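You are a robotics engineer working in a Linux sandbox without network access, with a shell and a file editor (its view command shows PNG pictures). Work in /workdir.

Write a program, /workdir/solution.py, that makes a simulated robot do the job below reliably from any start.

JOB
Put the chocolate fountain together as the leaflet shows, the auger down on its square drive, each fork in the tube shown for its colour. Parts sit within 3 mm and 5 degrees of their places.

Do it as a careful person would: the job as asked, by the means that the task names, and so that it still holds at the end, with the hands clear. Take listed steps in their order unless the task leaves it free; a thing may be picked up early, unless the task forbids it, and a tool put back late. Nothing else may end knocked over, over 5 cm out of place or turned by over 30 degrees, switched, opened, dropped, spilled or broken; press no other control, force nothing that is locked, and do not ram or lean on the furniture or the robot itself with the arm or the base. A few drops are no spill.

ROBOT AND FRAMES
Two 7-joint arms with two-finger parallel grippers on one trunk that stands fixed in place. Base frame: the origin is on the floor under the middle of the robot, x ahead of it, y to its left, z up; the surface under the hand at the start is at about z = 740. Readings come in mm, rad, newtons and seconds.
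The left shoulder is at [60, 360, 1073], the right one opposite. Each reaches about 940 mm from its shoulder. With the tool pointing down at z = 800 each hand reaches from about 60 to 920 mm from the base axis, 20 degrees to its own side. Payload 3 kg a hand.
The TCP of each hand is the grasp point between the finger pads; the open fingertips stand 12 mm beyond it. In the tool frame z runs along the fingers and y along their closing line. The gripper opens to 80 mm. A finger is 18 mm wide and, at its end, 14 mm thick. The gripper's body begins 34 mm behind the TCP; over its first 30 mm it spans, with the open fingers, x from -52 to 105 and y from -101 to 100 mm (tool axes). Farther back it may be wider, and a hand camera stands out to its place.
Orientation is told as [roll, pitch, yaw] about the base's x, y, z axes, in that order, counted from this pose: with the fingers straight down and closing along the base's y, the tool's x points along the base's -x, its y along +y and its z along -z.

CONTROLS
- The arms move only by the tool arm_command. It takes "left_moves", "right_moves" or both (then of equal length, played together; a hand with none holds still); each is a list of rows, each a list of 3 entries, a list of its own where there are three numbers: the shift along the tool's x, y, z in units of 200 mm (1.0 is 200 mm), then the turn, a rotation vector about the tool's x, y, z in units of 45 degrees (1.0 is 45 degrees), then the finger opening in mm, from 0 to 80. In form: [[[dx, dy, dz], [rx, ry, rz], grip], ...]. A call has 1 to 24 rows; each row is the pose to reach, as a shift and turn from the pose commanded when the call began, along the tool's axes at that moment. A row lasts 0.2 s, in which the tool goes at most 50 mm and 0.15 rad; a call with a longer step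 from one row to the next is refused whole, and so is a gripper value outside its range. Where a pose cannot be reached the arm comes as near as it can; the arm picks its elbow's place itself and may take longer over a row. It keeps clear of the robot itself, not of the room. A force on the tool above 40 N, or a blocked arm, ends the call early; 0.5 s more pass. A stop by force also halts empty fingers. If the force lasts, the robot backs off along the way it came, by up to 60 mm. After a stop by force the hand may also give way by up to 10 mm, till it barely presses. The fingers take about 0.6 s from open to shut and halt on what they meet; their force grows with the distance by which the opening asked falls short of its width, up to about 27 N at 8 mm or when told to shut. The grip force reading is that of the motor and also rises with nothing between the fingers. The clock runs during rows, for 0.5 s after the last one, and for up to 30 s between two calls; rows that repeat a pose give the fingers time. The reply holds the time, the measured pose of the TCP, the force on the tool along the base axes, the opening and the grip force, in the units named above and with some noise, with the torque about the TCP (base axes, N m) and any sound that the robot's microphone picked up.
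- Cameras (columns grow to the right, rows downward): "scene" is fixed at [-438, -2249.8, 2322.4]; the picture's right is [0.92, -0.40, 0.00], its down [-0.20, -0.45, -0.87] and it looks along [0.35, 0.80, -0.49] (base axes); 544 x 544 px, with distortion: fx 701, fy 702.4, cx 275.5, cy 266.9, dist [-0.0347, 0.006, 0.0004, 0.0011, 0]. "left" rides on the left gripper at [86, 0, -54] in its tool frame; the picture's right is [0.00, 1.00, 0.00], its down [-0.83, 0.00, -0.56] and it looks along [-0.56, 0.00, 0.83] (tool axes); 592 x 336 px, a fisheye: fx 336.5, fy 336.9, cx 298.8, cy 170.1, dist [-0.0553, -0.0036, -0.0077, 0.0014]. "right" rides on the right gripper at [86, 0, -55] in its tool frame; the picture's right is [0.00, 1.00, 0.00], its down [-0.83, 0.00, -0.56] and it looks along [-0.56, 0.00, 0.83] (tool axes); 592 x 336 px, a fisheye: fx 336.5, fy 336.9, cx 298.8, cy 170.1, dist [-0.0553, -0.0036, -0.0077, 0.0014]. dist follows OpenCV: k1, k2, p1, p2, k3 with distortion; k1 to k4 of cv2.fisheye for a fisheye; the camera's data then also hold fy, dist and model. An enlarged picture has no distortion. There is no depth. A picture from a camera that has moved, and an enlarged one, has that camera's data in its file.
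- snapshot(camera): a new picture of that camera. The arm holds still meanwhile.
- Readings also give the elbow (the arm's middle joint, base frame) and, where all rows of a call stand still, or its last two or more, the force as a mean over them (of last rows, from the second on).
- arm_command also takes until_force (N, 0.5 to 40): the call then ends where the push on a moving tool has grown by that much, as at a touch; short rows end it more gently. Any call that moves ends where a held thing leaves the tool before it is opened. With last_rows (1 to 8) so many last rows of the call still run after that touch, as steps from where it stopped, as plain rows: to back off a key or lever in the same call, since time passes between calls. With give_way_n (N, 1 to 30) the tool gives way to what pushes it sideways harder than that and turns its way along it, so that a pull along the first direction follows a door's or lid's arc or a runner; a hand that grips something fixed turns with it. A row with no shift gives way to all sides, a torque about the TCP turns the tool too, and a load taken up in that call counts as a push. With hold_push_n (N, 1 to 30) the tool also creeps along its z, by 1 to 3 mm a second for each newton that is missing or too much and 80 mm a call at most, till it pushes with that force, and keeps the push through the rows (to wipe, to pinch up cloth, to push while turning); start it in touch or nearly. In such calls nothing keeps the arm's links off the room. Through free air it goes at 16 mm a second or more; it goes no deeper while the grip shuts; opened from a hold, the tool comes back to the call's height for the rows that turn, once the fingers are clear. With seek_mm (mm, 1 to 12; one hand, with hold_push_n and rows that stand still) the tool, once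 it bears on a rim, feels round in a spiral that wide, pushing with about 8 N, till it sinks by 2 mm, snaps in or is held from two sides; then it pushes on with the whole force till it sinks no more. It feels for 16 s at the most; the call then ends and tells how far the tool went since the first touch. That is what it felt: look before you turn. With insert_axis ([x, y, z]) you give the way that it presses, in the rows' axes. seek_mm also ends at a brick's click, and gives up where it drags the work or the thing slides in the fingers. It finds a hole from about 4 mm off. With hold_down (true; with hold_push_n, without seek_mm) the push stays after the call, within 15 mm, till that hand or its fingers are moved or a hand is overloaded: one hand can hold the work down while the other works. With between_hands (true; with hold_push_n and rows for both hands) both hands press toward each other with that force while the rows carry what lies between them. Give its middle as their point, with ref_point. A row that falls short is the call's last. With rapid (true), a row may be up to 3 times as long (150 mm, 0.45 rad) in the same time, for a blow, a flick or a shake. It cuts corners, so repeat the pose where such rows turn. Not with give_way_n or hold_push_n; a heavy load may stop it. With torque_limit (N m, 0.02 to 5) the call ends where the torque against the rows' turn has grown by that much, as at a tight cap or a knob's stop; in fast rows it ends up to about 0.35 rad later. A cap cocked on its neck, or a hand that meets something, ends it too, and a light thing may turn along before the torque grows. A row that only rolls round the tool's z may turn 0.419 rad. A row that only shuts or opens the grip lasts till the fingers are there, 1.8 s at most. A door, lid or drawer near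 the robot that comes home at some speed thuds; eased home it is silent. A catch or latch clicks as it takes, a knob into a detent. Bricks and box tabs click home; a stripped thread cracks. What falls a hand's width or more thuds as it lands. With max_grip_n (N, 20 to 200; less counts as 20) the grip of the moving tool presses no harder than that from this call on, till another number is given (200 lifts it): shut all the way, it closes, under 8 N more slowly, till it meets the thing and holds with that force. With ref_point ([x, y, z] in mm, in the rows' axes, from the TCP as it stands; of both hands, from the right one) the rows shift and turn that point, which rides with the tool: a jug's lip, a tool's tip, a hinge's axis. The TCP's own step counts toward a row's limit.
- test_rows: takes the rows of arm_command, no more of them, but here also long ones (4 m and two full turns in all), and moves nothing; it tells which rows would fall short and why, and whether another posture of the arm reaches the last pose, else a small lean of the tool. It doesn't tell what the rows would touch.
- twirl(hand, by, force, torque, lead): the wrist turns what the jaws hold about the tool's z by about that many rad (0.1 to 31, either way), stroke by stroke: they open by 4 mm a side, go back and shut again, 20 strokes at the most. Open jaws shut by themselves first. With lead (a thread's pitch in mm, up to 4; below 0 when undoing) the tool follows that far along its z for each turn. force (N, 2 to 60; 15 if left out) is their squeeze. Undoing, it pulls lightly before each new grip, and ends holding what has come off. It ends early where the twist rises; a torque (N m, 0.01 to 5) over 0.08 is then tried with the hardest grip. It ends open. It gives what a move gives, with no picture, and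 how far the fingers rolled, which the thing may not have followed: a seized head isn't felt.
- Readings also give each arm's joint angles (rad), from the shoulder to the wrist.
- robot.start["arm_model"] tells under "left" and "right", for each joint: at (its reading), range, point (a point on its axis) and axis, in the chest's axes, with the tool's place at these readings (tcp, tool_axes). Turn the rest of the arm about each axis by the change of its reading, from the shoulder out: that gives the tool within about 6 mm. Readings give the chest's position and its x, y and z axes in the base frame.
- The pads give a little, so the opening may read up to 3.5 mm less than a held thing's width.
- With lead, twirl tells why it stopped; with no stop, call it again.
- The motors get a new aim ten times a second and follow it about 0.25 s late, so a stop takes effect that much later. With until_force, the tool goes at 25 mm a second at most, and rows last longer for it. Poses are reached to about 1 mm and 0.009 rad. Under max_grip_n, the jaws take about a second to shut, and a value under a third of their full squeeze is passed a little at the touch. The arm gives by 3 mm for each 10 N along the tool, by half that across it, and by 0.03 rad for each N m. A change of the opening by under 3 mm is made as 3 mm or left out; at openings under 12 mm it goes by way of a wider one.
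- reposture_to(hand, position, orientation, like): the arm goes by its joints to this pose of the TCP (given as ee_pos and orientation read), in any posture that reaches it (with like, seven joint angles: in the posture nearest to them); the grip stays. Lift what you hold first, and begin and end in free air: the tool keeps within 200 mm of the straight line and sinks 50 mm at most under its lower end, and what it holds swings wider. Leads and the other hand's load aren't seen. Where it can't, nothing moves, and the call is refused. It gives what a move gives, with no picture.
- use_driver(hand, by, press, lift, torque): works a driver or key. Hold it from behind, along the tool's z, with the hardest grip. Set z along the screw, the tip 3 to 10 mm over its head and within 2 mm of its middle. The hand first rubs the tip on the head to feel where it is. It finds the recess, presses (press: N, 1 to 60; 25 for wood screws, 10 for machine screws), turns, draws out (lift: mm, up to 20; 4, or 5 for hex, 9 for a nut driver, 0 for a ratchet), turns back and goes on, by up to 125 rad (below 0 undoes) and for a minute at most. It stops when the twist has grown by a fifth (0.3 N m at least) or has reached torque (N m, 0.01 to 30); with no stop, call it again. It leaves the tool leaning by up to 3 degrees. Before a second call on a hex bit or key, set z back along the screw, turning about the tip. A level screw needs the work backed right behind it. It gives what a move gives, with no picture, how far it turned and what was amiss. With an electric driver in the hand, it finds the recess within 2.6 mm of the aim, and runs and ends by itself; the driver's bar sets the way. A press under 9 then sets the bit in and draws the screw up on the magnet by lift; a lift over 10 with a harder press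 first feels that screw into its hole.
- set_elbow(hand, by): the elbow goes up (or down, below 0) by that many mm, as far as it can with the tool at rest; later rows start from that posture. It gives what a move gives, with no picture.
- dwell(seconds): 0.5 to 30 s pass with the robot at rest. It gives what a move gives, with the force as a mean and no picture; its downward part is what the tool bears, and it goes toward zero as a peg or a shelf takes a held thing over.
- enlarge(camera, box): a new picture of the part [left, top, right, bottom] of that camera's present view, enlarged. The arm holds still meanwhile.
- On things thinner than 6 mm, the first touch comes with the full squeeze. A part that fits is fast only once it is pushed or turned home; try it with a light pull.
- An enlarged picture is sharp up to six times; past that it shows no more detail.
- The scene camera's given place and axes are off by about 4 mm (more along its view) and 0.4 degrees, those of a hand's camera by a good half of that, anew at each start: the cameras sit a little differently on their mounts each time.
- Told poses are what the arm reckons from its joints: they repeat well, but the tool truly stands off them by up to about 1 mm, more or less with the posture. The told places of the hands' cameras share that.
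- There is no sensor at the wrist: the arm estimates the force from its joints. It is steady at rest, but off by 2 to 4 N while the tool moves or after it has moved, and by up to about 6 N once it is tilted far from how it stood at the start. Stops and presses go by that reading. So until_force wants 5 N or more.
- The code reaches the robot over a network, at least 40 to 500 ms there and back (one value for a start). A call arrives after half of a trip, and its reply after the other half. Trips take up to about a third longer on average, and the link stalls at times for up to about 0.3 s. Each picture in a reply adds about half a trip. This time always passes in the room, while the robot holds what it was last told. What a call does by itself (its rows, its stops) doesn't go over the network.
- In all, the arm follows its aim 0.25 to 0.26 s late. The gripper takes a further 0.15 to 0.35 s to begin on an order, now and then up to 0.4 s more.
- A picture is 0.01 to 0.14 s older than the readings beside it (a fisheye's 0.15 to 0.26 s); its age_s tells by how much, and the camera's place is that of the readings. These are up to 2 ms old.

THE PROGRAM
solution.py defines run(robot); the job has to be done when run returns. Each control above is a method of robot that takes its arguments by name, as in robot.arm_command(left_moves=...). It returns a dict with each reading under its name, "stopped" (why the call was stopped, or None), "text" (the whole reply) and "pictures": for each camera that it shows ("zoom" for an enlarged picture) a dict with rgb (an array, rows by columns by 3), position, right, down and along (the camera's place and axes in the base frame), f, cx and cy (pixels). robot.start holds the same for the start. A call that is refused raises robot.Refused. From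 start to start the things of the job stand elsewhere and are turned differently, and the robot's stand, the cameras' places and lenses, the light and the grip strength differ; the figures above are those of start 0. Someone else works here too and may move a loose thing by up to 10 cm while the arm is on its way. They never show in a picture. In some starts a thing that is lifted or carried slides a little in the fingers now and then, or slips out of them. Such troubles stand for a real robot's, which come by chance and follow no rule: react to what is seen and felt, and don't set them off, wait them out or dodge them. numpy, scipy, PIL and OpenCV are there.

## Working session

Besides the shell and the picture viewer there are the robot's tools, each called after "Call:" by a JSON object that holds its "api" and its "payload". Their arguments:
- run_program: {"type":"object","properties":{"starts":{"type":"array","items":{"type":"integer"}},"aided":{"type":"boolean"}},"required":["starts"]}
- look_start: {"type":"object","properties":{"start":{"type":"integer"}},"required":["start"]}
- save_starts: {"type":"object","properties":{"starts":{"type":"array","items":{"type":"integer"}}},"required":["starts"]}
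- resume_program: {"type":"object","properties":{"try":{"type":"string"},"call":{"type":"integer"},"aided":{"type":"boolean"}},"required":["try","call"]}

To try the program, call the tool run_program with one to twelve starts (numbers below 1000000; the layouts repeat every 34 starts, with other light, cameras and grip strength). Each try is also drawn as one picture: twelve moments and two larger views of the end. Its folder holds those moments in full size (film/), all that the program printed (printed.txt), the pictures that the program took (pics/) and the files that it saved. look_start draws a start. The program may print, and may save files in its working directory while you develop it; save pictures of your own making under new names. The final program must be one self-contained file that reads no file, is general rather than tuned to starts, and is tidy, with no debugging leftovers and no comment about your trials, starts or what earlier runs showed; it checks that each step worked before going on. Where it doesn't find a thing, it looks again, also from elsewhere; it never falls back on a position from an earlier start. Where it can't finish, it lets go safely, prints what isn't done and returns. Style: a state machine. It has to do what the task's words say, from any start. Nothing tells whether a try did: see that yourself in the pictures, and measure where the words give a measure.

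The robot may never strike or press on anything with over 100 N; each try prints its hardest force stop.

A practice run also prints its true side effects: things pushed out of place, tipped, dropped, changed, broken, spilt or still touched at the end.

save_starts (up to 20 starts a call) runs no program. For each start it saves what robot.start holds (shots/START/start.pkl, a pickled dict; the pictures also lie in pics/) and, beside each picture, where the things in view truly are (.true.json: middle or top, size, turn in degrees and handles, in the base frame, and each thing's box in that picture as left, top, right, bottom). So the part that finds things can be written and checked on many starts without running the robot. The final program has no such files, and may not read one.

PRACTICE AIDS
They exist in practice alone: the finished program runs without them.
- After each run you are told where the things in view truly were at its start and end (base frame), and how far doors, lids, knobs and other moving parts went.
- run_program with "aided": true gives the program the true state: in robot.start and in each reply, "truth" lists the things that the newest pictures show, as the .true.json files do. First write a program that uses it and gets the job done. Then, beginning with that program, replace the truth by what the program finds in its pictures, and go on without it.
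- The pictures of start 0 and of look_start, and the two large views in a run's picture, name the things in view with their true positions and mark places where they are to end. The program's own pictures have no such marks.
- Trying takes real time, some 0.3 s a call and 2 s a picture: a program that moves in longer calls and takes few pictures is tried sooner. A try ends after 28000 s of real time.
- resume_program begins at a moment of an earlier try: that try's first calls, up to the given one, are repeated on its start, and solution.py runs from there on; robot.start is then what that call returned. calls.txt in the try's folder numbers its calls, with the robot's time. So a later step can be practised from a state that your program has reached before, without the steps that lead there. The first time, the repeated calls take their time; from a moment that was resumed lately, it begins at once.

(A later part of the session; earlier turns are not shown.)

```bash
cd /workdir; cat src/d_survey.py src/e_space.py
```

```text
# -------------------------------------------------------------------------------------- survey

SURVEY_AREA = ((290, -500), (1060, 700))


def find_base(plan, before=None):
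    """The base, by its housing or, near where it was before, by the basin on it. Its plate and tubes tell its heading and bear it out."""
    scores = plan.score("base")
    if before:
        scores = np.maximum(scores, plan.score("basin", STEPS[0][1] - KINDS["basin"].height)) * (norm(plan.grid - before.top[:2]) < 130)
    axis, score = plan.peak(scores)
    if score < 0.3 and not before:
        raise Trouble("the base is not in sight")
    dark = plan.share(12.0, lambda log: features(log)[..., 0] < plan.wood[0] - 0.6)
    rims = cv2.dilate(plan.ring(7.0, TUBE_TOP), np.ones((5, 5)))
    plate = [(x, y) for x in (100, 112, 124, 136) for y in range(-74, 75, 12)]
    beyond = [(x, y) for x in (100, 112, 124, 136) for y in (-90, 90)] + [(152, y) for y in range(-74, 75, 21)]

    def shown(base):
        return sum(weight * plan.at(image, base.top[:2] + np.array(points) @ base.axes[:2, :2].T).mean()
                   for weight, image, points in ((1, dark, plate), (-0.5, dark, beyond), (1, rims, TUBE_PLACES)))
    base = max((Thing("base", np.r_[axis, TABLE + KINDS["base"].height], turned(yaw)) for yaw in range(360)), key=shown)
    return before if before and shown(before) > shown(base) - 0.15 else base


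def plan_distance(points, things):
    """How far places lie from the outlines of things, as seen from above."""
    least = np.full(points.shape[:-1], np.inf)
    for thing in things:
        for radius, low, high, *aside in thing.shape.body:
            a, b = (thing.foot[:2] + thing.axes[:2] @ np.r_[aside or (0, 0), z] for z in (low, high))
            share = np.clip(dot(points - a, b - a) / max(dot(b - a, b - a), 1.0), 0, 1)
            least = np.minimum(least, norm(points - a - share[..., None] * (b - a)) - radius)
    return least


def find_parts(plan, kinds, known):
    """Upright parts of these kinds, the plainest first, each beside what is known by then."""
    found, gaps = [], plan_distance(plan.grid, known)
    for kind in sorted(kinds, key=("basin", "large", "pot", "crown", "riser", "small", "medium").index):
        score = plan.score(kind)
        if kind == "pot":
            blue = plan.share(25.0, lambda log: features(log)[..., 1] < plan.wood[1] - 0.75)
            score = score * np.minimum(1, 3 * cv2.GaussianBlur(blue.astype(np.float32), (0, 0), 12 / plan.step))
        radius = max(body[0] for body in KINDS[kind].body)
        place, peak = plan.peak(score * (gaps > radius - 10))
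        if peak > 0.28:
            found.append(Thing(kind, np.r_[place, TABLE + KINDS[kind].height]))
            gaps = np.minimum(gaps, plan_distance(plan.grid, found[-1:]))
    return found


def lying_fork(colour, middle, yaw, bed):
    """A fork with the middle of its handle at this place and height, and its tines along yaw."""
    return Thing("fork", np.r_[middle[:2], TABLE + bed] - HANDLE_LENGTH / 2 * heading(yaw), frame_about(-heading(yaw), UP), colour)


def find_forks(plan, colours, known):
    """Lying forks, by the coloured strips of their handles. They are taken to point away from the robot."""
    found, free = [], plan_distance(plan.grid, known) > 0
    for colour in colours:
        share = plan.share(19.0, lambda log: tint(log, colour) > 0.1) * free
        strips = []
        for outline in cv2.findContours((share > 0.4).astype(np.uint8), cv2.RETR_EXTERNAL, cv2.CHAIN_APPROX_NONE)[0]:
            a, b, c, _ = plan.low + plan.step * cv2.boxPoints(cv2.minAreaRect(outline))[:, ::-1]
            short, long = sorted((b - a, c - b), key=norm)
            strips.append((np.hypot((norm(long) - HANDLE_LENGTH) / 25, (norm(short) - 14) / 12), (a + c) / 2, wrap(bearing(long), 180)))
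        misfit, middle, yaw = min(strips, key=lambda strip: strip[0], default=(np.inf, None, None))
        if misfit < 1.3:
            found.append(lying_fork(colour, middle, yaw, FORK_BEDS[0]))
    return found


def novelty(before, plan, known, height=18.0):
    """For each place, how plainly something that is neither wood nor known has turned up there since the plan before."""
    points, hits, seen = np.insert(plan.grid, 2, TABLE + height, -1), 0, 0
    for view, (old, old_weight), (new, new_weight) in zip(plan.views, before.layers(height), plan.layers(height)):
        weight = np.minimum(old_weight, new_weight) * (1 - sampled(view.covered_by(known), view.project(points)))
        if (weight > 0.2).any():
            change, strange = (image - np.median(image[weight > 0.2], 0) for image in (features(new - old), features(new)))
            size = np.minimum(norm(change * [0.5, 1, 1.5]) / 0.25, np.hypot(np.minimum(strange[..., 1], 0), 1.5 * strange[..., 2]) / 0.35)
            hits, seen = hits + weight * np.clip(1.5 * size - 0.5, 0, 1), seen + weight
    return hits / (seen + 0.08)


def blobs(plan, image):
    """The middles of the bright patches of a plan, the largest first."""
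    image = cv2.GaussianBlur(image.astype(np.float32), (0, 0), 5 / plan.step)
    count, labels = cv2.connectedComponents((image > 0.3).astype(np.uint8))
    patches = sorted((labels == label for label in range(1, count)), key=lambda patch: -image[patch].sum())
    return [plan.grid[patch].mean(0) for patch in patches]


def leaflet_marks(feet):
    """Where the plan's four marks stand, over these points of the leaflet's lower edge."""
    lean = np.radians(LEAFLET_LEAN)
    return feet[..., None, :] + MARKS_UP[:, None] * np.array([np.sin(lean), 0, np.cos(lean)])


def read_marks(view, low, high):
    """The colours of the plan's marks from the top down, the point of the lower edge under them, and a score."""
    x, y = np.meshgrid(*(np.arange(a, b, 0.8) for a, b in zip(low, high)))
    feet = np.stack([x.ravel(), y.ravel(), np.full(x.size, TABLE)], -1)
    pixels = view.project(leaflet_marks(feet)).transpose(1, 0, 2)
    near, around = (cv2.GaussianBlur(hue(view.log), (0, 0), size * view.scale(feet.mean(0))) for size in (1.0, 7.0))
    spots, tints = sampled((near - around) * view.open[..., None], pixels), {}
    for colour, value in COLOURS.items():
        way = unit(np.subtract(value, NEUTRALS["steel"]))
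        tints[colour] = spots @ way - np.abs(spots @ [-way[1], way[0]])
    scores = {order: np.min([tints[colour][row] for row, colour in enumerate(order)], 0) for order in itertools.permutations(COLOURS)}
    order = max(scores, key=lambda option: scores[option].max())
    return order, feet[scores[order].argmax()], float(scores[order].max())


def solve_mount(sightings, base):
    """From pairs of a view and the base as it shows there: the camera's shift and turn on its mount, and the base."""
    marks = np.array([(0, 0, 0), *((*place, TUBE_TOP - base.shape.height) for place in TUBE_PLACES)])
    pixels = [view.project(seen.top + marks @ seen.axes.T) for view, seen in sightings]

    def gaps(values):
        points = base.top + values[6:9] + marks @ (turned(values[9]) @ base.axes).T
        rows = [values / [2.5, 2.5, 4, 0.25, 0.25, 0.25, 50, 50, 0.6, 20]]
        for (view, _), seen in zip(sightings, pixels):
            view.remount(values[:6])
            rows.append((view.project(points) - seen).ravel() / view.scale(base.top) / 0.4)
        return np.concatenate(rows)
    values = least_squares(gaps, np.zeros(10), loss="soft_l1").x
    return values[:6], base.at(base.top + np.r_[values[6:8], 0], turned(values[9]) @ base.axes)


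class Room:
    """The table with its walls, the leaflet's stand, and the things on it that are no part of the job."""

    STRANGE_HEIGHT, SHELF_HEIGHT, SHELF_DEPTH = 112.0, 480.0, 260.0

    def __init__(self, views, things, marks_foot):
        self.plan = Plan(views, np.subtract(SURVEY_AREA[0], 100), np.add(SURVEY_AREA[1], 100), 4.0)
        self.leaflet = marks_foot[:2] + [0, MARKS_ASIDE]
        self.far = self.leaflet[0] + LEAFLET_DEPTH
        (x, y), wood = np.moveaxis(self.plan.grid, -1, 0), Plan(views, *SURVEY_AREA, 4.0).wood

        def not_wood(log):
            bright, warm, green = np.moveaxis(features(log) - wood, -1, 0)
            return ((np.abs(warm) > 0.33) | (np.abs(green) > 0.09) | (bright < -1.0)) & (log.max(-1) < np.log(245))
        other, raised = self.plan.share(0.0, not_wood), self.plan.share(35.0, not_wood)
        covered = (plan_distance(self.plan.grid, things) < 0).astype(np.uint8)
        ours = cv2.fillConvexPoly(np.zeros_like(covered), cv2.convexHull(cv2.findNonZero(covered)), 1) > 0

        warmth = self.plan.share(0.0, lambda log: features(log)[..., 1] - wood[1])
        warmth = np.median(warmth[(x[:, 0] > x[ours].min()) & (x[:, 0] < x[ours].max() - 60)], 0)
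        walled = np.convolve(warmth, np.repeat([-1, 1], 4), "same") * (np.abs(y[0] - y[ours].max() - 90) < 100)
        self.left = y[0, walled.argmax()] + 4

        beside = (spread(ours, 4.0) > 25) & (y < self.left - 60) & (x < self.leaflet[0] - 30) & (x > x[ours].min())
        strange = cv2.morphologyEx((beside & (other > 0.5) & (raised > 0.4)).astype(np.uint8), cv2.MORPH_OPEN, np.ones((3, 3)))
        self.strange = spread(strange > 0, 4.0)
        table = ours | (self.plan.share(0.0, lambda log: ~not_wood(log)) > 0.45)
        self.inland = spread(cv2.morphologyEx(table.astype(np.uint8), cv2.MORPH_CLOSE, np.ones((5, 5))) == 0, 4.0)
        self.edge = x[(self.inland[:, ours.any(0)] > 0).mean(1).cumsum().searchsorted(2.0), 0]

    def exposure(self, points):
        """How much nearer than is safe places lie to the table's open edge."""
        return np.maximum(self.edge + 120 - points[..., 0], 0)

    def distance(self, points):
        x, y, z = np.moveaxis(points, -1, 0)
        z, lean = z - TABLE, np.radians(LEAFLET_LEAN)
        shelf = np.hypot(np.maximum(self.far - self.SHELF_DEPTH - x, 0), np.maximum(self.SHELF_HEIGHT - z, 0))
        leaflet = np.max([(self.leaflet[0] - x) * np.cos(lean) + z * np.sin(lean), np.abs(y - self.leaflet[1]) - LEAFLET_WIDTH / 2,
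                          z - LEAFLET_LENGTH * np.cos(lean)], 0)
        strange = np.hypot(self.plan.at(self.strange, points), np.maximum(z - self.STRANGE_HEIGHT, 0))
        return np.min([z + 8, self.far - x, self.left - y, shelf, leaflet - 4, strange], 0)


def spread(mask, step):
    """For each place of a plan, how far it lies from the mask."""
    return np.minimum(cv2.distanceTransform((~mask).astype(np.uint8), cv2.DIST_L2, 5) * step, 1000.0)


# ---------------------------------------------------------------------------------- free space

# Balls (x, y, z, radius) in the tool's axes that enclose a hand with its camera, and one finger from its pad out.
HAND_BALLS = np.array([*((x, y, -45, 12) for x in (-11, 11) for y in np.linspace(-93, 93, 9)),
                       *((0, y, z, 31) for z in (-68, -100) for y in np.linspace(-78, 78, 5)),
                       (-38, 0, -56, 22), (-38, 0, -76, 22), (95, 0, -68, 21), (65, 0, -85, 12), (40, 0, -92, 16),
                       (0, -62, -130, 38), (0, 62, -130, 38), *((0, 0, z, 50) for z in (-135, -180, -220, -262))], float)
FINGER_BALLS = np.array([*itertools.product((-5, 5), (4, 10), (8, 0), (4,)), (0, 16, -20, 11)], float)

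# Balls around wrist and forearm: how far toward the elbow, how far aside, and their radius.
ARM_BALLS = np.array([(0, -5, 54), (0, 40, 52), (0, 85, 54), (60, 102, 32), (100, 100, 30), (140, 90, 34),
                      (185, 45, 52), (235, 0, 60), (300, 0, 62), (384, 0, 85)], float)
AMPLE, EMPTY_CRUISE, LADEN_CRUISE = 25.0, 250.0, 75.0


def finger_balls(opening):
    one = FINGER_BALLS + np.multiply.outer(opening, [0, 0.5, 0, 0])[..., None, :]
    return np.concatenate([one, one * [1, -1, 1, 1]], -2)


def carried(poses, balls):
    """Balls of the tool's axes, in the base frame for each pose."""
    centres = poses[..., None, :3] + balls[..., :3] @ np.swapaxes(tool_axes(poses), -1, -2)
    return np.concatenate([centres, np.broadcast_to(balls[..., 3:], centres.shape[:-1] + (1,))], -1)


def arm_state(hand, poses):
    """With the elbow up: balls around the forearm, and by how much (mm or degrees) the joints stay off their limits."""
    x, y, z = np.moveaxis(tool_axes(poses), -1, 0)
    flange = poses[..., :3] - 207 * z
    out = unit(flange - shoulder(hand))
    for _ in range(7):
        wrist = flange - 88 * out
        span, line = norm(wrist - shoulder(hand)), unit(wrist - shoulder(hand))
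        above = unit(UP - line * line[..., 2:])
        d = np.clip(span, 100, 719)[..., None]
        bend = np.arccos((392.8 ** 2 + d * d - 326.6 ** 2) / (2 * 392.8 * d)) + 0.2116
        fore = np.cos(bend) * line - np.sin(bend) * above
        out = unit(fore - z * dot(fore, z)[..., None])
    pivot = np.cross(z, out)
    twist = np.degrees(np.arccos(np.clip(dot(np.cross(line, above), pivot), -1, 1)))
    flex = np.degrees(np.arccos(np.clip(dot(fore, z), -1, 1)))
    plain = bearing(line) - poses[..., 3]
    roll = SIDE[hand] * (plain + wrap(np.degrees(np.arctan2(dot(out, y), -dot(out, x))) - plain))
    slack = np.min([714 - span, span - 250, 145 - twist, 2 * flex - 16, 165 - flex, 204 - roll, roll + 114], 0)
    centres = wrist[..., None, :] - ARM_BALLS[:, :1] * fore[..., None, :] + ARM_BALLS[:, 1:2] * SIDE[hand] * pivot[..., None, :]
    return np.concatenate([centres, np.broadcast_to(ARM_BALLS[:, 2:], centres.shape[:-1] + (1,))], -1), slack


def whole_arm(hand, poses, balls):
    return np.concatenate([carried(poses, balls), arm_state(hand, poses)[0]], -2)


def gap_between(balls, others):
    gaps = norm(balls[..., :, None, :3] - others[..., None, :, :3]) - balls[..., :, None, 3] - others[..., None, :, 3]
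    return gaps.min((-1, -2))


def effort(change):
    """The length of a move, with a turn counted as the way of the hand's far corners."""
    return np.hypot(norm(change[..., :3]), 2.0 * norm(change[..., 3:]))


def drawn_in(hand, pose):
    """The pose, moved toward its shoulder as far as the arm's reach asks for."""
    options = shifted(pose, np.arange(0, 300, 15)[:, None] * heading(bearing(shoulder(hand) - pose[:3])))
    slack = arm_state(hand, options)[1]
    return pose if slack[0] > 0 else options[np.argmax(slack > 10)]


PARKED = {hand: np.array([400.0, 400.0 * SIDE[hand], 1150.0, 0.0, 0.0]) for hand in HANDS}
PARKED_BALLS = {hand: whole_arm(hand, pose, np.array([(20, y, -50, 85) for y in (-40, 40)], float)) for hand, pose in PARKED.items()}


class Space:
    """What an arm must keep off: things, the room and the balls of the other arm. shunned: hands and poses that have failed."""

    def __init__(self, things, room, shunned, other=None):
        self.things, self.room, self.shunned, self.other = things, room, shunned, other

    def gap(self, balls, skip=None):
        """The room around each set of balls, as far as it matters."""
        points = balls[..., :3]
        least = self.room.distance(points) if self.room else points[..., 2] - TABLE
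        for thing in self.things:
            near = norm(points - (thing.top + thing.foot) / 2) < balls[..., 3] + (220 if thing.kind == "base" else 160)
            if thing is not skip and near.any():
                least[near] = np.minimum(least[near], thing.distance(points[near]))
        least = (least - balls[..., 3]).min(-1)
        return least if self.other is None else np.minimum(least, gap_between(balls, self.other))

    def merit(self, hand, poses, opening, between=None):
        """How good poses are: the room around arm and fingers, less a toll near the joints' limits."""
        arm, slack = arm_state(hand, poses)
        able, merit = slack >= 0, slack - 500
        fingers = carried(poses[able], finger_balls(np.broadcast_to(opening, able.shape)[able]))
        room = np.minimum(self.gap(np.concatenate([carried(poses[able], HAND_BALLS), arm[able]], -2)), 6 * self.gap(fingers, between))
        merit[able] = np.minimum(room, AMPLE) - 0.3 * np.maximum(20 - slack[able], 0)
        return merit

    def route(self, hand, start, goal, balls, margin, laden):
        """A short chain of straight moves from start to goal, or None. An empty hand keeps high; a load stays low, over the table."""
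        def excess(poses):
            return carried(poses, balls)[..., 2].min(-1) - TABLE - (LADEN_CRUISE if laden else EMPTY_CRUISE)

        nodes = [start, goal]
        for aside, (away, down) in itertools.product((0, -60, 60) * laden, ((200, excess(goal)), (200, 0), (110, 0))):
            nodes.append(drawn_in(hand, shifted(goal, away * heading(bearing(start - goal) + aside) - down * UP)))
        for end, lift, pull in itertools.product((start, goal), (45, 100, 170, 250, 330, 410), (0, 130)):
            nodes.append(drawn_in(hand, shifted(end, [-pull, 0, lift])))
        for end, x, y, z in itertools.product((start, goal), (430, 600), (100, 330), (1120, 1270)):
            nodes.append(np.r_[x, y * SIDE[hand], z, end[3:]])
        nodes = np.array(nodes)
        room, slack = self.gap(whole_arm(hand, nodes, balls)), arm_state(hand, nodes)[1]

        def free(i, j):
            poses = np.linspace(nodes[i], nodes[j], int(effort(nodes[j] - nodes[i]) / 12) + 2)
            wanted = np.minimum(room[0] + 0.15 * effort(poses - start), room[1] + 0.15 * effort(poses - goal)) - 2
            return (arm_state(hand, poses)[1].min() >= min(0.0, slack[:2].min() - 2)
                    and (self.gap(whole_arm(hand, poses, balls)) >= np.minimum(wanted, margin)).all())

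        steps, low, high = nodes[:, None] - nodes, np.maximum(-excess(nodes), 0), np.maximum(excess(nodes), 0)
        cost = effort(steps) + 15 + norm(steps[..., :2]) * np.maximum(low[:, None], low) / 40
        if laden:
            cost += effort(steps) * (high[:, None] + high) / 200 + 4 * self.room.exposure(nodes)
        cost[:, 2 + np.flatnonzero((room[2:] < min(margin, room[:2].min())) | (slack[2:] < 0))] = 0
        proven = set()
        while True:
            before = dijkstra(cost, indices=0, return_predecessors=True)[1]
            if before[1] < 0:
                return None
            chain = [1]
            while chain[0]:
                chain.insert(0, before[chain[0]])
            for leg in zip(chain, chain[1:]):
                if leg not in proven and not free(*leg):
                    cost[leg] = 0
                    break
                proven.add(leg)
            else:
                return nodes[chain[1:]]


class Scene:
    """What is known of the table and of the work done."""

    def __init__(self):
        self.base = self.pot = self.room = self.rest = self.order = None
        self.loose, self.planted, self.shunned, self.last_seen, self.built = [], [], [], {}, 0

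    def wanted(self):
        """What is still to be put in place, in its order."""
        forks = [Thing("fork", self.base.top, AXES, colour) for colour in COLOURS if colour not in self.planted]
        return [*map(self.seat, range(self.built, len(STEPS))), *forks]

    def missing(self):
        """What is wanted but has no known place, as it was last."""
        lacking = Counter(thing.name for thing in self.wanted()) - Counter(thing.name for thing in self.loose)
        return [self.last_seen.get(thing.name, thing) for thing in self.wanted() if lacking[thing.name]]

    def seat(self, step):
        kind, height = STEPS[step]
        return Thing(kind, np.r_[self.base.top[:2], TABLE + height], self.base.axes)

    def tower_top(self):
        """What the next part goes on."""
        return [self.base, *(self.seat(step) for step in range(self.built) if STEPS[step][0] in ("basin", "riser"))][-1]

    def tube(self, colour):
        return Thing("tube", self.base.foot + self.base.axes @ np.r_[TUBE_PLACES[self.order.index(colour)], TUBE_TOP])

    def planted_fork(self, colour):
        return Thing("fork", self.tube(colour).top + HANDLE_LENGTH * UP, self.base.axes, colour)

    def home(self, thing):
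        """Where a thing belongs, if its turn has come."""
        if thing.colour:
            return self.planted_fork(thing.colour)
        return self.seat(self.built) if thing.kind == STEPS[self.built][0] else None

    def in_pot(self):
        return Thing("auger", self.pot.foot + (POT_FLOOR + KINDS["auger"].height) * UP)

    def tick_off(self, thing):
        self.planted += [thing.colour] * (thing.kind == "fork")
        self.built += thing.kind != "fork"

    def add(self, thing):
        """Takes note of a loose thing that has been seen from close by."""
        thing.inspected = True
        self.loose.append(thing)

    def lose(self, thing):
        self.loose = [other for other in self.loose if other is not thing]
        self.last_seen[thing.name] = thing

    def things(self, step=None):
        """All that stands about now, or when the turn of a later step has come."""
        if not self.base:
            return []
        step = self.built if step is None else step
        used = {kind for kind, _ in STEPS[self.built:]} - {kind for kind, _ in STEPS[step:]}
        return [self.base, *([self.pot] if self.pot else []), *map(self.seat, range(step)), *map(self.planted_fork, self.planted),
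                *(thing for thing in self.loose if thing.kind not in used)]

    def space(self, step=None, without=None, other=None):
        return Space([thing for thing in self.things(step) if thing is not without], self.room, self.shunned, other)

    def free_places(self, thing, tilt, hands):
        """The thing on bare table with this tilt, in many ways: first those with room, near these hands and far from the edge."""
        others = [other for other in self.things() if other is not thing]
        spots = np.array(list(itertools.product(*(np.arange(low + 30, high - 30, 20.0) for low, high in zip(*SURVEY_AREA)))))
        ways = tilted(tilt, np.arange(0.0, 360.0, 30.0 if 0 < tilt < 180 else 360.0))
        points = spots[:, None, None] + (np.linspace(-0.5, 0.5, 5)[:, None] * thing.shape.height * ways[:, None])[..., :2]
        table = np.minimum(self.room.plan.at(self.room.inland, points), self.room.distance(np.insert(points, 2, TABLE + 60, -1)))
        gap = np.min([plan_distance(points, others), table + 10, norm(points - self.rest) - 90], 0).min(-1) - thing.drop(AXES[0])
        reach = np.max([norm(spots - shoulder(hand)[:2]) for hand in hands], 0)
        toll = 0.2 * np.maximum(reach - 560, 0) + 0.3 * self.room.exposure(spots)
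        worth = np.where(gap > 18, np.minimum(gap, 60) - toll[:, None], -np.inf)
        while worth.max() > -np.inf:
            spot, way = np.unravel_index(worth.argmax(), worth.shape)
            worth[norm(spots - spots[spot]) < 50, way] = -np.inf
            yield thing.stood(spots[spot], ways[way])
```

```bash
cd /workdir; cat src/f_plan.py src/g_rig.py
```

```text
# ------------------------------------------------------------------------------------ planning

# A way to hold a thing: how far below its top the TCP lies, the hand's pitch if it stood upright, and its width there.
Style = namedtuple("Style", "depth lean width")

# A hand takes thing in this style with the pose pick. The placer, that hand or the other, leaves it at target with the pose drop.
Errand = namedtuple("Errand", "score purpose thing hand placer target style pick opening drop", defaults=[None] * 9)

YAWS = np.arange(-270.0, 271.0, 7.5)
PITCHES = (0, 10, 17, 24, 30, 36, 42, 48, -8, -15)
SLIM_LEANS, STEEP_LEANS = (0, -10, -20, -30, 10), (-25, -35, -42, -48, -55)
MOST_PITCH, MOST_SKEW = 62.0, 53.0
POOR, FAIR, GOOD = -3.0, 8.0, 17.0


def tip_reach(pitch):
    """How far the fingertips reach below the TCP."""
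    return 12 * np.cos(np.radians(pitch)) + 9 * np.abs(np.sin(np.radians(pitch)))


def top_style(thing, lean):
    return Style(thing.shape.depth - tip_reach(lean), lean, thing.shape.width)


def top_styles(thing):
    leans = (SLIM_LEANS if thing.kind in SLIM else PITCHES) + STEEP_LEANS * bool(thing.kind == "auger" or thing.tilt > 10 and not thing.colour)
    return [top_style(thing, lean) for lean in leans]


def side_styles(thing, leans):
    """Ways to hold a thing that lies or stands on its head: with the hand's pitch added to these leans, or straight from within."""
    return [Style(depth, lean + pitch, width) for depth, width in thing.shape.holds for lean in leans for pitch in PITCHES
            if width > 0 or lean == -180 and abs(pitch) <= 10]


def giving_styles(thing):
    """Those that leave its top to the other hand."""
    return [style for style in side_styles(thing, (-90, -180)) if style.depth > thing.shape.depth + 18 or style.width < 0]


def lean_of(load):
    return np.degrees(np.arctan2(load.up[0], -load.up[2]))


def slope(thing, yaws):
    """How far a thing leans toward these headings."""
    return np.degrees(np.arctan2(heading(yaws) @ thing.up, thing.up[2]))


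def grips(thing, styles, yaws):
    """Poses, by style and yaw, that hold a thing. On one that lies, the tips stay just clear of its bed."""
    depth, lean, _ = np.array(styles, float).T[..., None]
    pitch = wrap(lean + slope(thing, yaws))
    raised = thing.lying * np.maximum(tip_reach(pitch) - thing.drop(AXES[0]) + 1, 0)
    return pose_of(thing.top - depth[..., None] * thing.up + raised[..., None] * UP, yaws, pitch)


def poses_for(load, target, yaws):
    """Poses in which a load, given in the tool's axes, stands or lies as target does."""
    poses = pose_of(target.foot, yaws, wrap(lean_of(load) + slope(target, yaws)))
    return shifted(poses, -tool_axes(poses) @ load.foot)


def placing_yaws(target, yaw=0.0):
    return yaw + YAWS if abs(target.up[2]) > 0.99 else bearing(target.up) + 180.0 * np.arange(-2, 3)


def squared(thing, pose):
    """A thing as it sits once the fingers have shut on it."""
    side = heading(pose[3] + 90)
    up, grip = unit(thing.up - side * dot(thing.up, side)), thing.top + thing.up * dot(pose[:3] - thing.top, thing.up)
    return thing.at(grip + side * dot(pose[:3] - grip, side) + up * dot(thing.top - grip, thing.up), frame_about(up, thing.axes[:, 0]))


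def release_opening(thing):
    return thing.shape.width + (7 if thing.kind == "fork" else 14)


def lift_off(space, thing):
    """The shift that frees a thing before it travels: straight up, or along a rod that sticks out aslant."""
    way = thing.up * np.sign(thing.up[2]) if thing.kind in SLIM and 0.3 < abs(thing.up[2]) < 0.95 else UP
    shifts = np.arange(30.0, 250.0, 5.0)[:, None] * np.r_[way, 0]
    return shifts[np.argmax(space.gap(thing.balls() + shifts[:, None], thing) > 12), :3]


def entry(scene, target, step):
    """How far over its place a thing's foot is clear of what it goes on or into."""
    summit = TUBE_TOP if target.kind == "fork" else max([KINDS["base"].height + 15, *(height for _, height in STEPS[:step])])
    return TABLE + summit + 12 - target.foot[2]


def rate(space, hand, poses, opening, lift, between=None):
    """The merit of the worst pose on the way to each of these and away by the shift lift, less tolls for awkward and shunned ones."""
    way = np.stack([poses, backed(poses), shifted(poses, lift / 2), shifted(poses, lift)])
    winding = np.abs(poses[..., 3] - bearing(poses[..., :3] - shoulder(hand)))
    toll = np.maximum(0.12 * poses[..., 4], -0.3 * poses[..., 4]) + 0.01 * winding
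    toll += sum(15 * (effort(poses - pose) < 40) for side, pose in space.shunned if side == hand)
    merit, apart = space.merit(hand, way, opening, between).min(0), np.full(toll.shape, np.inf)
    across = (merit > -100) & (SIDE[hand] * poses[..., 1] < 0)
    apart[across] = gap_between(whole_arm(hand, way[-1][across], HAND_BALLS), PARKED_BALLS[OTHER[hand]])
    return np.minimum(merit, apart - 10) - toll


def picks(space, hand, thing, styles):
    """Poses, by style and yaw, in which a hand may take a thing, their openings and their ratings."""
    yaws, width = YAWS + wrap(bearing(thing.up), 7.5), np.array(styles)[:, 2:]
    poses, skews = grips(thing, styles, yaws), np.minimum(np.abs(np.arcsin(0.9999 * heading(yaws + 90) @ thing.up)), 1.5)
    spare = release_opening(thing) - thing.shape.width + 2 if thing.lying else 22
    openings = width / np.cos(skews) + 18 * np.tan(skews) + spare
    able = (np.degrees(skews) < MOST_SKEW) & (openings < 70 + spare) & (np.abs(poses[..., 4]) < MOST_PITCH)
    openings, ratings = np.minimum(openings, 80) * (width > 0), np.full(able.shape, -1000.0)
    ratings[able] = rate(space, hand, poses[able], openings[able], lift_off(space, thing), thing)
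    ratings -= 0.25 * thing.shape.width / thing.shape.depth * np.degrees(skews)
    swings, balls = able & thing.lying & (skews > 0.02), thing.balls()
    for share in (0.5, 1.0) * bool(swings.any()):
        tcp, turns = poses[swings][:, None, :3], turned(share * wrap(bearing(thing.up) - poses[swings][:, 3], 180))
        swung = np.concatenate([tcp + (balls[:, :3] - tcp) @ turns, np.tile(balls[:, 3:], (len(tcp), 1, 1))], -1)
        ratings[swings] = np.minimum(ratings[swings], 4 * space.gap(swung, thing))
    return poses, openings, ratings


def placings(space, hand, target, styles, lift):
    """Poses, by style and yaw, in which a hand may leave a thing at its target, and their ratings."""
    planting = target.kind == "fork" and not target.lying
    aslant = np.add.outer(np.arange(-60.0, 61.0, 10.0), [-360, 0, 360]).ravel()
    poses = grips(target, styles, bearing(-target.axes[:, 0]) + aslant if planting else placing_yaws(target))
    able, ratings = np.abs(poses[..., 4]) < MOST_PITCH, np.full(poses.shape[:-1], -1000.0)
    ratings[able] = rate(space, hand, poses[able], release_opening(target), lift * UP)
    if planting:
        ratings -= 8 * (wrap(aslant) != 0) + 0.05 * np.abs(wrap(aslant))
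    if target.kind == "auger" and not target.lying:
        ratings = np.minimum(ratings, minimum_filter1d(space.merit(hand, poses, release_opening(target)), 15, axis=1))
    return poses, ratings


def matched(errand, styles, taking, leaving):
    """The errand with its best pick and drop. These are of one style, unless there is a single drop to go with any."""
    (poses, openings, takes), (drops, ratings) = taking, leaving
    scores = np.minimum(takes.max(1), ratings.max(1))
    style = np.argmax(scores + 0.1 * (takes.max(1) + ratings.max(1)))
    way, end = takes[style].argmax(), style % len(drops)
    return errand._replace(score=errand.score + scores[style], style=styles[style], pick=poses[style, way], opening=openings[style, way],
                           drop=drops[end, ratings[end].argmax()])


class Delivery:
    """The ways to bring a loose thing to its place in the fountain, once the turn of a step has come."""

    def __init__(self, scene, thing, step):
        self.scene, self.thing, self.step, self.styles = scene, thing, step, top_styles(thing)
        self.target = scene.planted_fork(thing.colour) if thing.colour else scene.seat(step)
        lift = entry(scene, self.target, step) + 20
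        self.ends = {hand: placings(scene.space(step, thing), hand, self.target, self.styles, lift) for hand in HANDS}
        self.limit = max(ratings.max() for _, ratings in self.ends.values())
        self.direct = self.starting_at(thing)

    def starting_at(self, place):
        """The best errand for the thing at this place: by one hand, or from hand to hand."""
        space, options = self.scene.space(self.step, self.thing), []
        space.things.append(place)
        for placer, (drops, ratings) in self.ends.items():
            errand = Errand(0.0, "plant" if place.colour else "seat", place, placer, placer, self.target)
            options.append(matched(errand, self.styles, picks(space, placer, place, self.styles), (drops, ratings)))
            styles = giving_styles(place)
            if styles and place.tilt > 30:
                end = drops.reshape(1, -1, 5), ratings.reshape(1, -1)
                options.append(matched(errand._replace(hand=OTHER[placer]), styles, picks(space, OTHER[placer], place, styles), end))
        return best(options)

    def by_the_table(self):
        """The best errand that first puts it on the table at a better place."""
        scene, thing, options = self.scene, self.thing, [Errand(-np.inf)]
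        styles = self.styles + side_styles(thing, (-90, 90, -180)) * bool(thing.tilt > 30)
        placer = max(HANDS, key=lambda hand: self.ends[hand][1].max())
        for hand in HANDS:
            taking = picks(scene.space(), hand, thing, styles)
            enough = min(taking[2].max(), self.limit, GOOD)
            places = scene.free_places(thing, thing.resting_tilt(), (hand, OTHER[placer]) if thing.lying else (hand,))
            for place in itertools.islice(places, 60 if enough > POOR else 0):
                if best(options).score >= enough:
                    break
                leaving = placings(scene.space(without=thing), hand, place, styles, 40.0)
                option = matched(Errand(0.0, "aside", thing, hand, hand, place), styles, taking, leaving)
                if option.score > best(options).score:
                    options.append(option._replace(score=min(option.score, self.starting_at(place).score)))
        return best(options)


def next_part(scene, moved):
    """The errand for the next step, or first one that saves a part which would be hard to take in its turn."""
    waiting, errands = sorted(scene.loose, key=lambda thing: norm(thing.middle[:2] - scene.base.top[:2])), []
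    for step in range(scene.built, len(STEPS)):
        thing = next(thing for thing in waiting if thing.kind == STEPS[step][0])
        waiting.remove(thing)
        delivery = Delivery(scene, thing, step)
        errands.append(delivery.direct)
        if delivery.direct.score < min(FAIR, delivery.limit - 4) and moved[thing.name] < 3 and (thing.lying or thing.kind != "auger"):
            aside = delivery.by_the_table()
            if aside.score > max(delivery.direct.score + 4, POOR):
                return aside
    return errands[0]


def next_fork(scene, moved):
    """The best errand for any of the forks: to its tube, or else to where the giving hand can take it."""
    deliveries = [Delivery(scene, fork, scene.built) for fork in scene.loose]
    options = [delivery.direct for delivery in deliveries]
    for delivery in deliveries:
        if best(options).score < min(FAIR, delivery.limit - 4) and moved[delivery.thing.name] < 3:
            aside = delivery.by_the_table()
            options.append(aside._replace(score=aside.score - 4))
    return best(options)


def plan_relief(scene, hand, load):
    """The errand that rids a hand of its load: on bare table, as near to a pose of rest as the hand can bring it."""
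    pitches = [wrap(lean_of(load) + way * tilt) for tilt in load.resting_tilts() for way in (-1, 1)]
    pitch = np.clip(min(pitches, key=lambda option: abs(option - 10)), -25, 45)
    for place in itertools.islice(scene.free_places(load, round(abs(wrap(pitch - lean_of(load)))), (hand,)), 80):
        poses = poses_for(load, place, placing_yaws(place))
        ratings = rate(scene.space(), hand, poses, release_opening(load), 40.0 * UP)
        if ratings.max() > POOR:
            return Errand(ratings.max(), "aside", load, hand, hand, place, drop=poses[ratings.argmax()])
    raise Trouble(f"there is no place to put the {load.name} down")


def plan_meeting(scene, giver, load, style):
    """The pose in which the giver holds out its load, and that in which the other hand takes it by its top in this style."""
    space, taker, opening = scene.space(), OTHER[giver], min(style.width + 22, 80)
    tilt, yaws = 90.0 * (abs(lean_of(load)) > 125), SIDE[taker] * np.arange(0.0, 181.0, 15.0)
    gives = np.array(list(itertools.product((380, 450, 520), range(-270, 271, 90), TABLE + np.arange(200, 441, 80), yaws, [wrap(lean_of(load) + tilt)])))
    takes = pose_of(gives[:, :3] + tool_axes(gives) @ (load.top - style.depth * load.up), gives[:, 3] - 180 * SIDE[taker], style.lean - tilt)
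    ways = np.stack([gives, backed(gives)]), np.stack([takes, backed(takes)])
    merits = np.min([*space.merit(giver, ways[0], opening), *space.merit(taker, ways[1], opening), space.gap(carried(gives, load.balls())) - 25], 0)
    slack = np.min([*arm_state(giver, ways[0])[1], *arm_state(taker, ways[1])[1]], 0)
    bonus = 0.05 * np.minimum(slack, 60) - 0.03 * (gives[:, 2] - TABLE) - 0.05 * scene.room.exposure(gives)
    some, hands = np.argsort(-merits - bonus)[:100], np.r_[HAND_BALLS, finger_balls(opening)]
    merits = np.min([merits[some], *(10 + gap_between(whole_arm(giver, ways[0][:, some], hands), whole_arm(taker, takes[some], hands)))], 0)
    if merits.max() < POOR:
        raise Trouble("the hands find no place to meet")
    choice = some[np.argmax(merits + bonus[some])]
    return gives[choice], takes[choice]


def look_poses(point, pitch, distance):
    """Poses of all yaws in which the camera looks at a point from a distance."""
    poses = pose_of(point, YAWS, pitch)
    return shifted(poses, -tool_axes(poses) @ (CAMERA + distance * SIGHT))


def plan_looks(scene, point, distance):
    """Two pairs of a hand and a pose that see a point well: one from above if it can, the other from another side."""
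    space, poses = scene.space(), np.concatenate([look_poses(point, pitch, distance) for pitch in (20, 0, -12)])
    ways = -tool_axes(poses) @ SIGHT
    sights = np.insert(point + np.arange(40, distance, 20)[:, None] * ways[:, None], 3, 15.0, -1)
    ratings = np.array([rate(space, hand, poses, 80.0, 0 * UP) for hand in HANDS]) + 0.4 * np.minimum(space.gap(sights), 10)
    side, first = np.unravel_index(np.argmax(ratings + 0.15 * poses[:, 4]), ratings.shape)
    ratings[side] += 3
    other, second = np.unravel_index(np.argmax(ratings + 25 * np.minimum(norm(ways - ways[first]), 0.8)), ratings.shape)
    return (HANDS[side], poses[first]), (HANDS[other], poses[second])


def plan_sights(scene, hand):
    """Poses from which a hand's camera sees the base, from sides and ranges as different as can be."""
    poses = []
    for share, pitch, distance in ((0.0, 0, 240), (0.25, 25, 320), (0.5, 0, 210), (0.75, 25, 210), (1.0, 0, 290)):
        options = look_poses(scene.base.top + scene.base.axes @ [62, 0, -6], pitch, distance)
        options = options[scene.space().merit(hand, options, 80.0) > 20]
        poses += [options[int(share * (len(options) - 1))]] if len(options) else []
    return poses


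# ---------------------------------------------------------------------------------------- arms

class Rig:
    """The two arms with their cameras. load: what a hand holds, in its tool's axes. last: where a load was last felt."""

    def __init__(self, robot):
        self.robot, self.reply = robot, robot.start
        self.yaw = {hand: np.degrees(self.reply[hand + "_orientation"][2]) for hand in HANDS}
        self.grip = {hand: min(self.opening(hand), 80.0) for hand in HANDS}
        self.load, self.last = dict.fromkeys(HANDS), None
        self.mount = {hand: np.zeros(6) for hand in HANDS}
        self.lens = {hand: self._view(hand, robot.start["pictures"][hand]) for hand in HANDS}

    def frame(self, hand):
        turn = Rotation.from_euler("xyz", self.reply[hand + "_orientation"]).as_matrix()
        return np.array(self.reply[hand + "_ee_pos"], float), turn * [-1, 1, -1]

    def pose(self, hand):
        tcp, axes = self.frame(hand)
        yaw = self.yaw[hand] + wrap(bearing(axes[:, 1]) - 90 - self.yaw[hand])
        return pose_of(tcp, yaw, np.degrees(np.arctan2(axes[2, 0], -axes[2, 2])))

    def opening(self, hand):
        return float(self.reply[hand + "_opening"])

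    def held(self, hand):
        return self.load[hand].out_of(*self.frame(hand))

    def hold(self, hand, thing):
        self.load[hand], self.last = thing.into(*self.frame(hand)), thing

    def holder(self):
        return next((hand for hand in HANDS if self.load[hand]), None)

    def balls(self, hand):
        fingers = finger_balls(max(self.opening(hand), self.grip[hand]))
        return np.concatenate([HAND_BALLS, fingers, *([self.load[hand].balls()] if self.load[hand] else [])])

    def _note(self, reply):
        self.reply = reply
        for hand in filter(self.load.get, HANDS):
            self.last = self.held(hand)
            if abs(self.opening(hand) - self.grip[hand]) < 6.5:
                self.load[hand] = None
                raise Trouble(f"the {self.last.name} has slipped out of the fingers")

    def _command(self, hand, rows, **limits):
        """Tells why the rows were stopped, if they were. If that is a loss of the load, the fingers get time to show it."""
        self._note(self.robot.arm_command(**{hand + "_moves": rows}, **limits))
        stopped = self.reply["stopped"]
        if stopped and "left the tool" in stopped:
            self._note(self.robot.dwell(seconds=1.5))
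            raise Trouble(f"the {hand} hand has lost its hold")
        return stopped

    def move(self, hand, goal, pace=40.0, **limits):
        """A straight move that starts and ends softly. Tells why it was stopped, if it was."""
        start, (tcp, axes) = self.pose(hand), self.frame(hand)
        length = max(norm(goal[:3] - start[:3]) / pace, norm(goal[3:] - start[3:]) / 7.0)
        count = int(length) + (1 if length < 0.4 else 3)
        steps = np.minimum(np.minimum(np.arange(count) + 1, np.arange(count, 0, -1)), 3)
        poses = start + np.cumsum(steps)[:, None] / steps.sum() * (goal - start)
        for chunk in np.array_split(poses, 1 + count // 22):
            turns = Rotation.from_matrix(axes.T @ tool_axes(chunk)).as_rotvec(degrees=True) / 45
            rows = [[shift.tolist(), turn.tolist(), self.grip[hand]] for shift, turn in zip((chunk[:, :3] - tcp) @ axes / 200, turns)]
            self.yaw[hand], tcp, axes = chunk[-1, 3], chunk[-1, :3], tool_axes(chunk[-1])
            if stopped := self._command(hand, rows, **limits):
                return stopped

    def go(self, hand, goal, pace=40.0):
        if stopped := self.move(hand, goal, pace):
            raise Trouble(f"the {hand} arm was stopped: {stopped}")

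    def lift(self, hand, shift):
        self.go(hand, shifted(self.pose(hand), shift), 15.0)

    def draw_back(self, hand):
        self.go(hand, drawn_in(hand, backed(self.pose(hand))), 20.0)

    def raise_elbow(self, hand):
        """Undoes the roll of the upper arm, which builds up as the tool turns and swings the elbow aside."""
        for _ in range(2):
            joints = np.array(self.reply[hand + "_joint angles"], float)
            if abs(joints[2]) > 0.16:
                joints[[0, 2]] += 1.25 * joints[2] * np.array([np.cos(joints[1]), -1])
                with contextlib.suppress(self.robot.Refused):
                    self._note(self.robot.reposture_to(hand=hand, position=self.reply[hand + "_ee_pos"],
                                                       orientation=self.reply[hand + "_orientation"], like=joints.tolist()))

    def settle(self, hand, goal):
        """Goes to a nearby pose as exactly as the arm can."""
        for _ in range(4):
            if effort(goal - self.pose(hand)) < 0.6:
                return
            self.go(hand, goal, 20.0)
        if effort(goal - self.pose(hand)) > 4:
            raise Trouble(f"the {hand} hand does not reach its place")

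    def feel(self, hand, shift, force=8.0):
        """Moves slowly by a shift, till a touch at most. Tells whether there was one."""
        return bool(self.move(hand, shifted(self.pose(hand), shift), 10.0, until_force=force))

    def fingers(self, hand, opening):
        self.grip[hand] = min(float(opening), 80.0)
        self._command(hand, [[[0, 0, 0], [0, 0, 0], self.grip[hand]]])

    def grasp(self, hand, thing, pose, width):
        """Comes in from the backed pose and shuts the fingers on a thing, or spreads them in it."""
        opening = self.grip[hand]
        self.settle(hand, backed(pose))
        if self.feel(hand, pose[:3] - self.pose(hand)[:3]):
            if norm(pose[:3] - self.pose(hand)[:3]) > 2.5:
                self.draw_back(hand)
                raise Trouble(f"the {hand} hand has met something on its way to the {thing.name}")
            self.go(hand, backed(self.pose(hand), 1.5), 5.0)
        self.fingers(hand, 0 if width > 0 else 30)
        if abs(self.opening(hand) - abs(width)) > 4:
            self.fingers(hand, opening)
            self.draw_back(hand)
            raise Trouble(f"the fingers have not caught the {thing.name}")
        self.hold(hand, squared(thing, self.pose(hand)))

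    def let_go(self, hand):
        """Lets go and draws back. Tells where the load is left."""
        thing, self.load[hand] = self.held(hand), None
        self.fingers(hand, 0 if self.grip[hand] else release_opening(thing))
        self.draw_back(hand)
        return thing

    def look(self, hand, points=None, margin=15.0):
        """A picture at rest: an enlarged one that shows these points with a margin, or else the whole view."""
        self._note(self.robot.dwell(seconds=0.5))
        if points is not None:
            lens, (tcp, axes) = self.lens[hand], self.frame(hand)
            points = lens.tcp + (points - tcp) @ axes @ lens.tool.T
            size = np.array(lens.rgb.shape[1::-1])
            pixels = np.clip(lens.project(points), 0, size)
            half = np.ptp(pixels, axis=0).max() / 2
            if half < 0.6 * size.min():
                half = np.clip(half + margin * lens.scale(points.mean(0)), 46, size.min() / 2)
                middle = np.clip((pixels.min(0) + pixels.max(0)) / 2, half, size - half)
                box = [int(value) for value in np.r_[middle - half, middle + half]]
                return self._view(hand, self.robot.enlarge(camera=hand, box=box)["pictures"]["zoom"])
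        return self._view(hand, self.robot.snapshot(camera=hand)["pictures"][hand])

    def look_at(self, hand, *things, among=()):
        eye = carried(self.pose(hand), np.r_[CAMERA, 0][None])[0, :3]
        return self.look(hand, np.concatenate([thing.wire(eye, among)[0] for thing in things]))

    def _view(self, hand, picture):
        return View(picture, *self.frame(hand), self.opening(hand), self.mount[hand])
```

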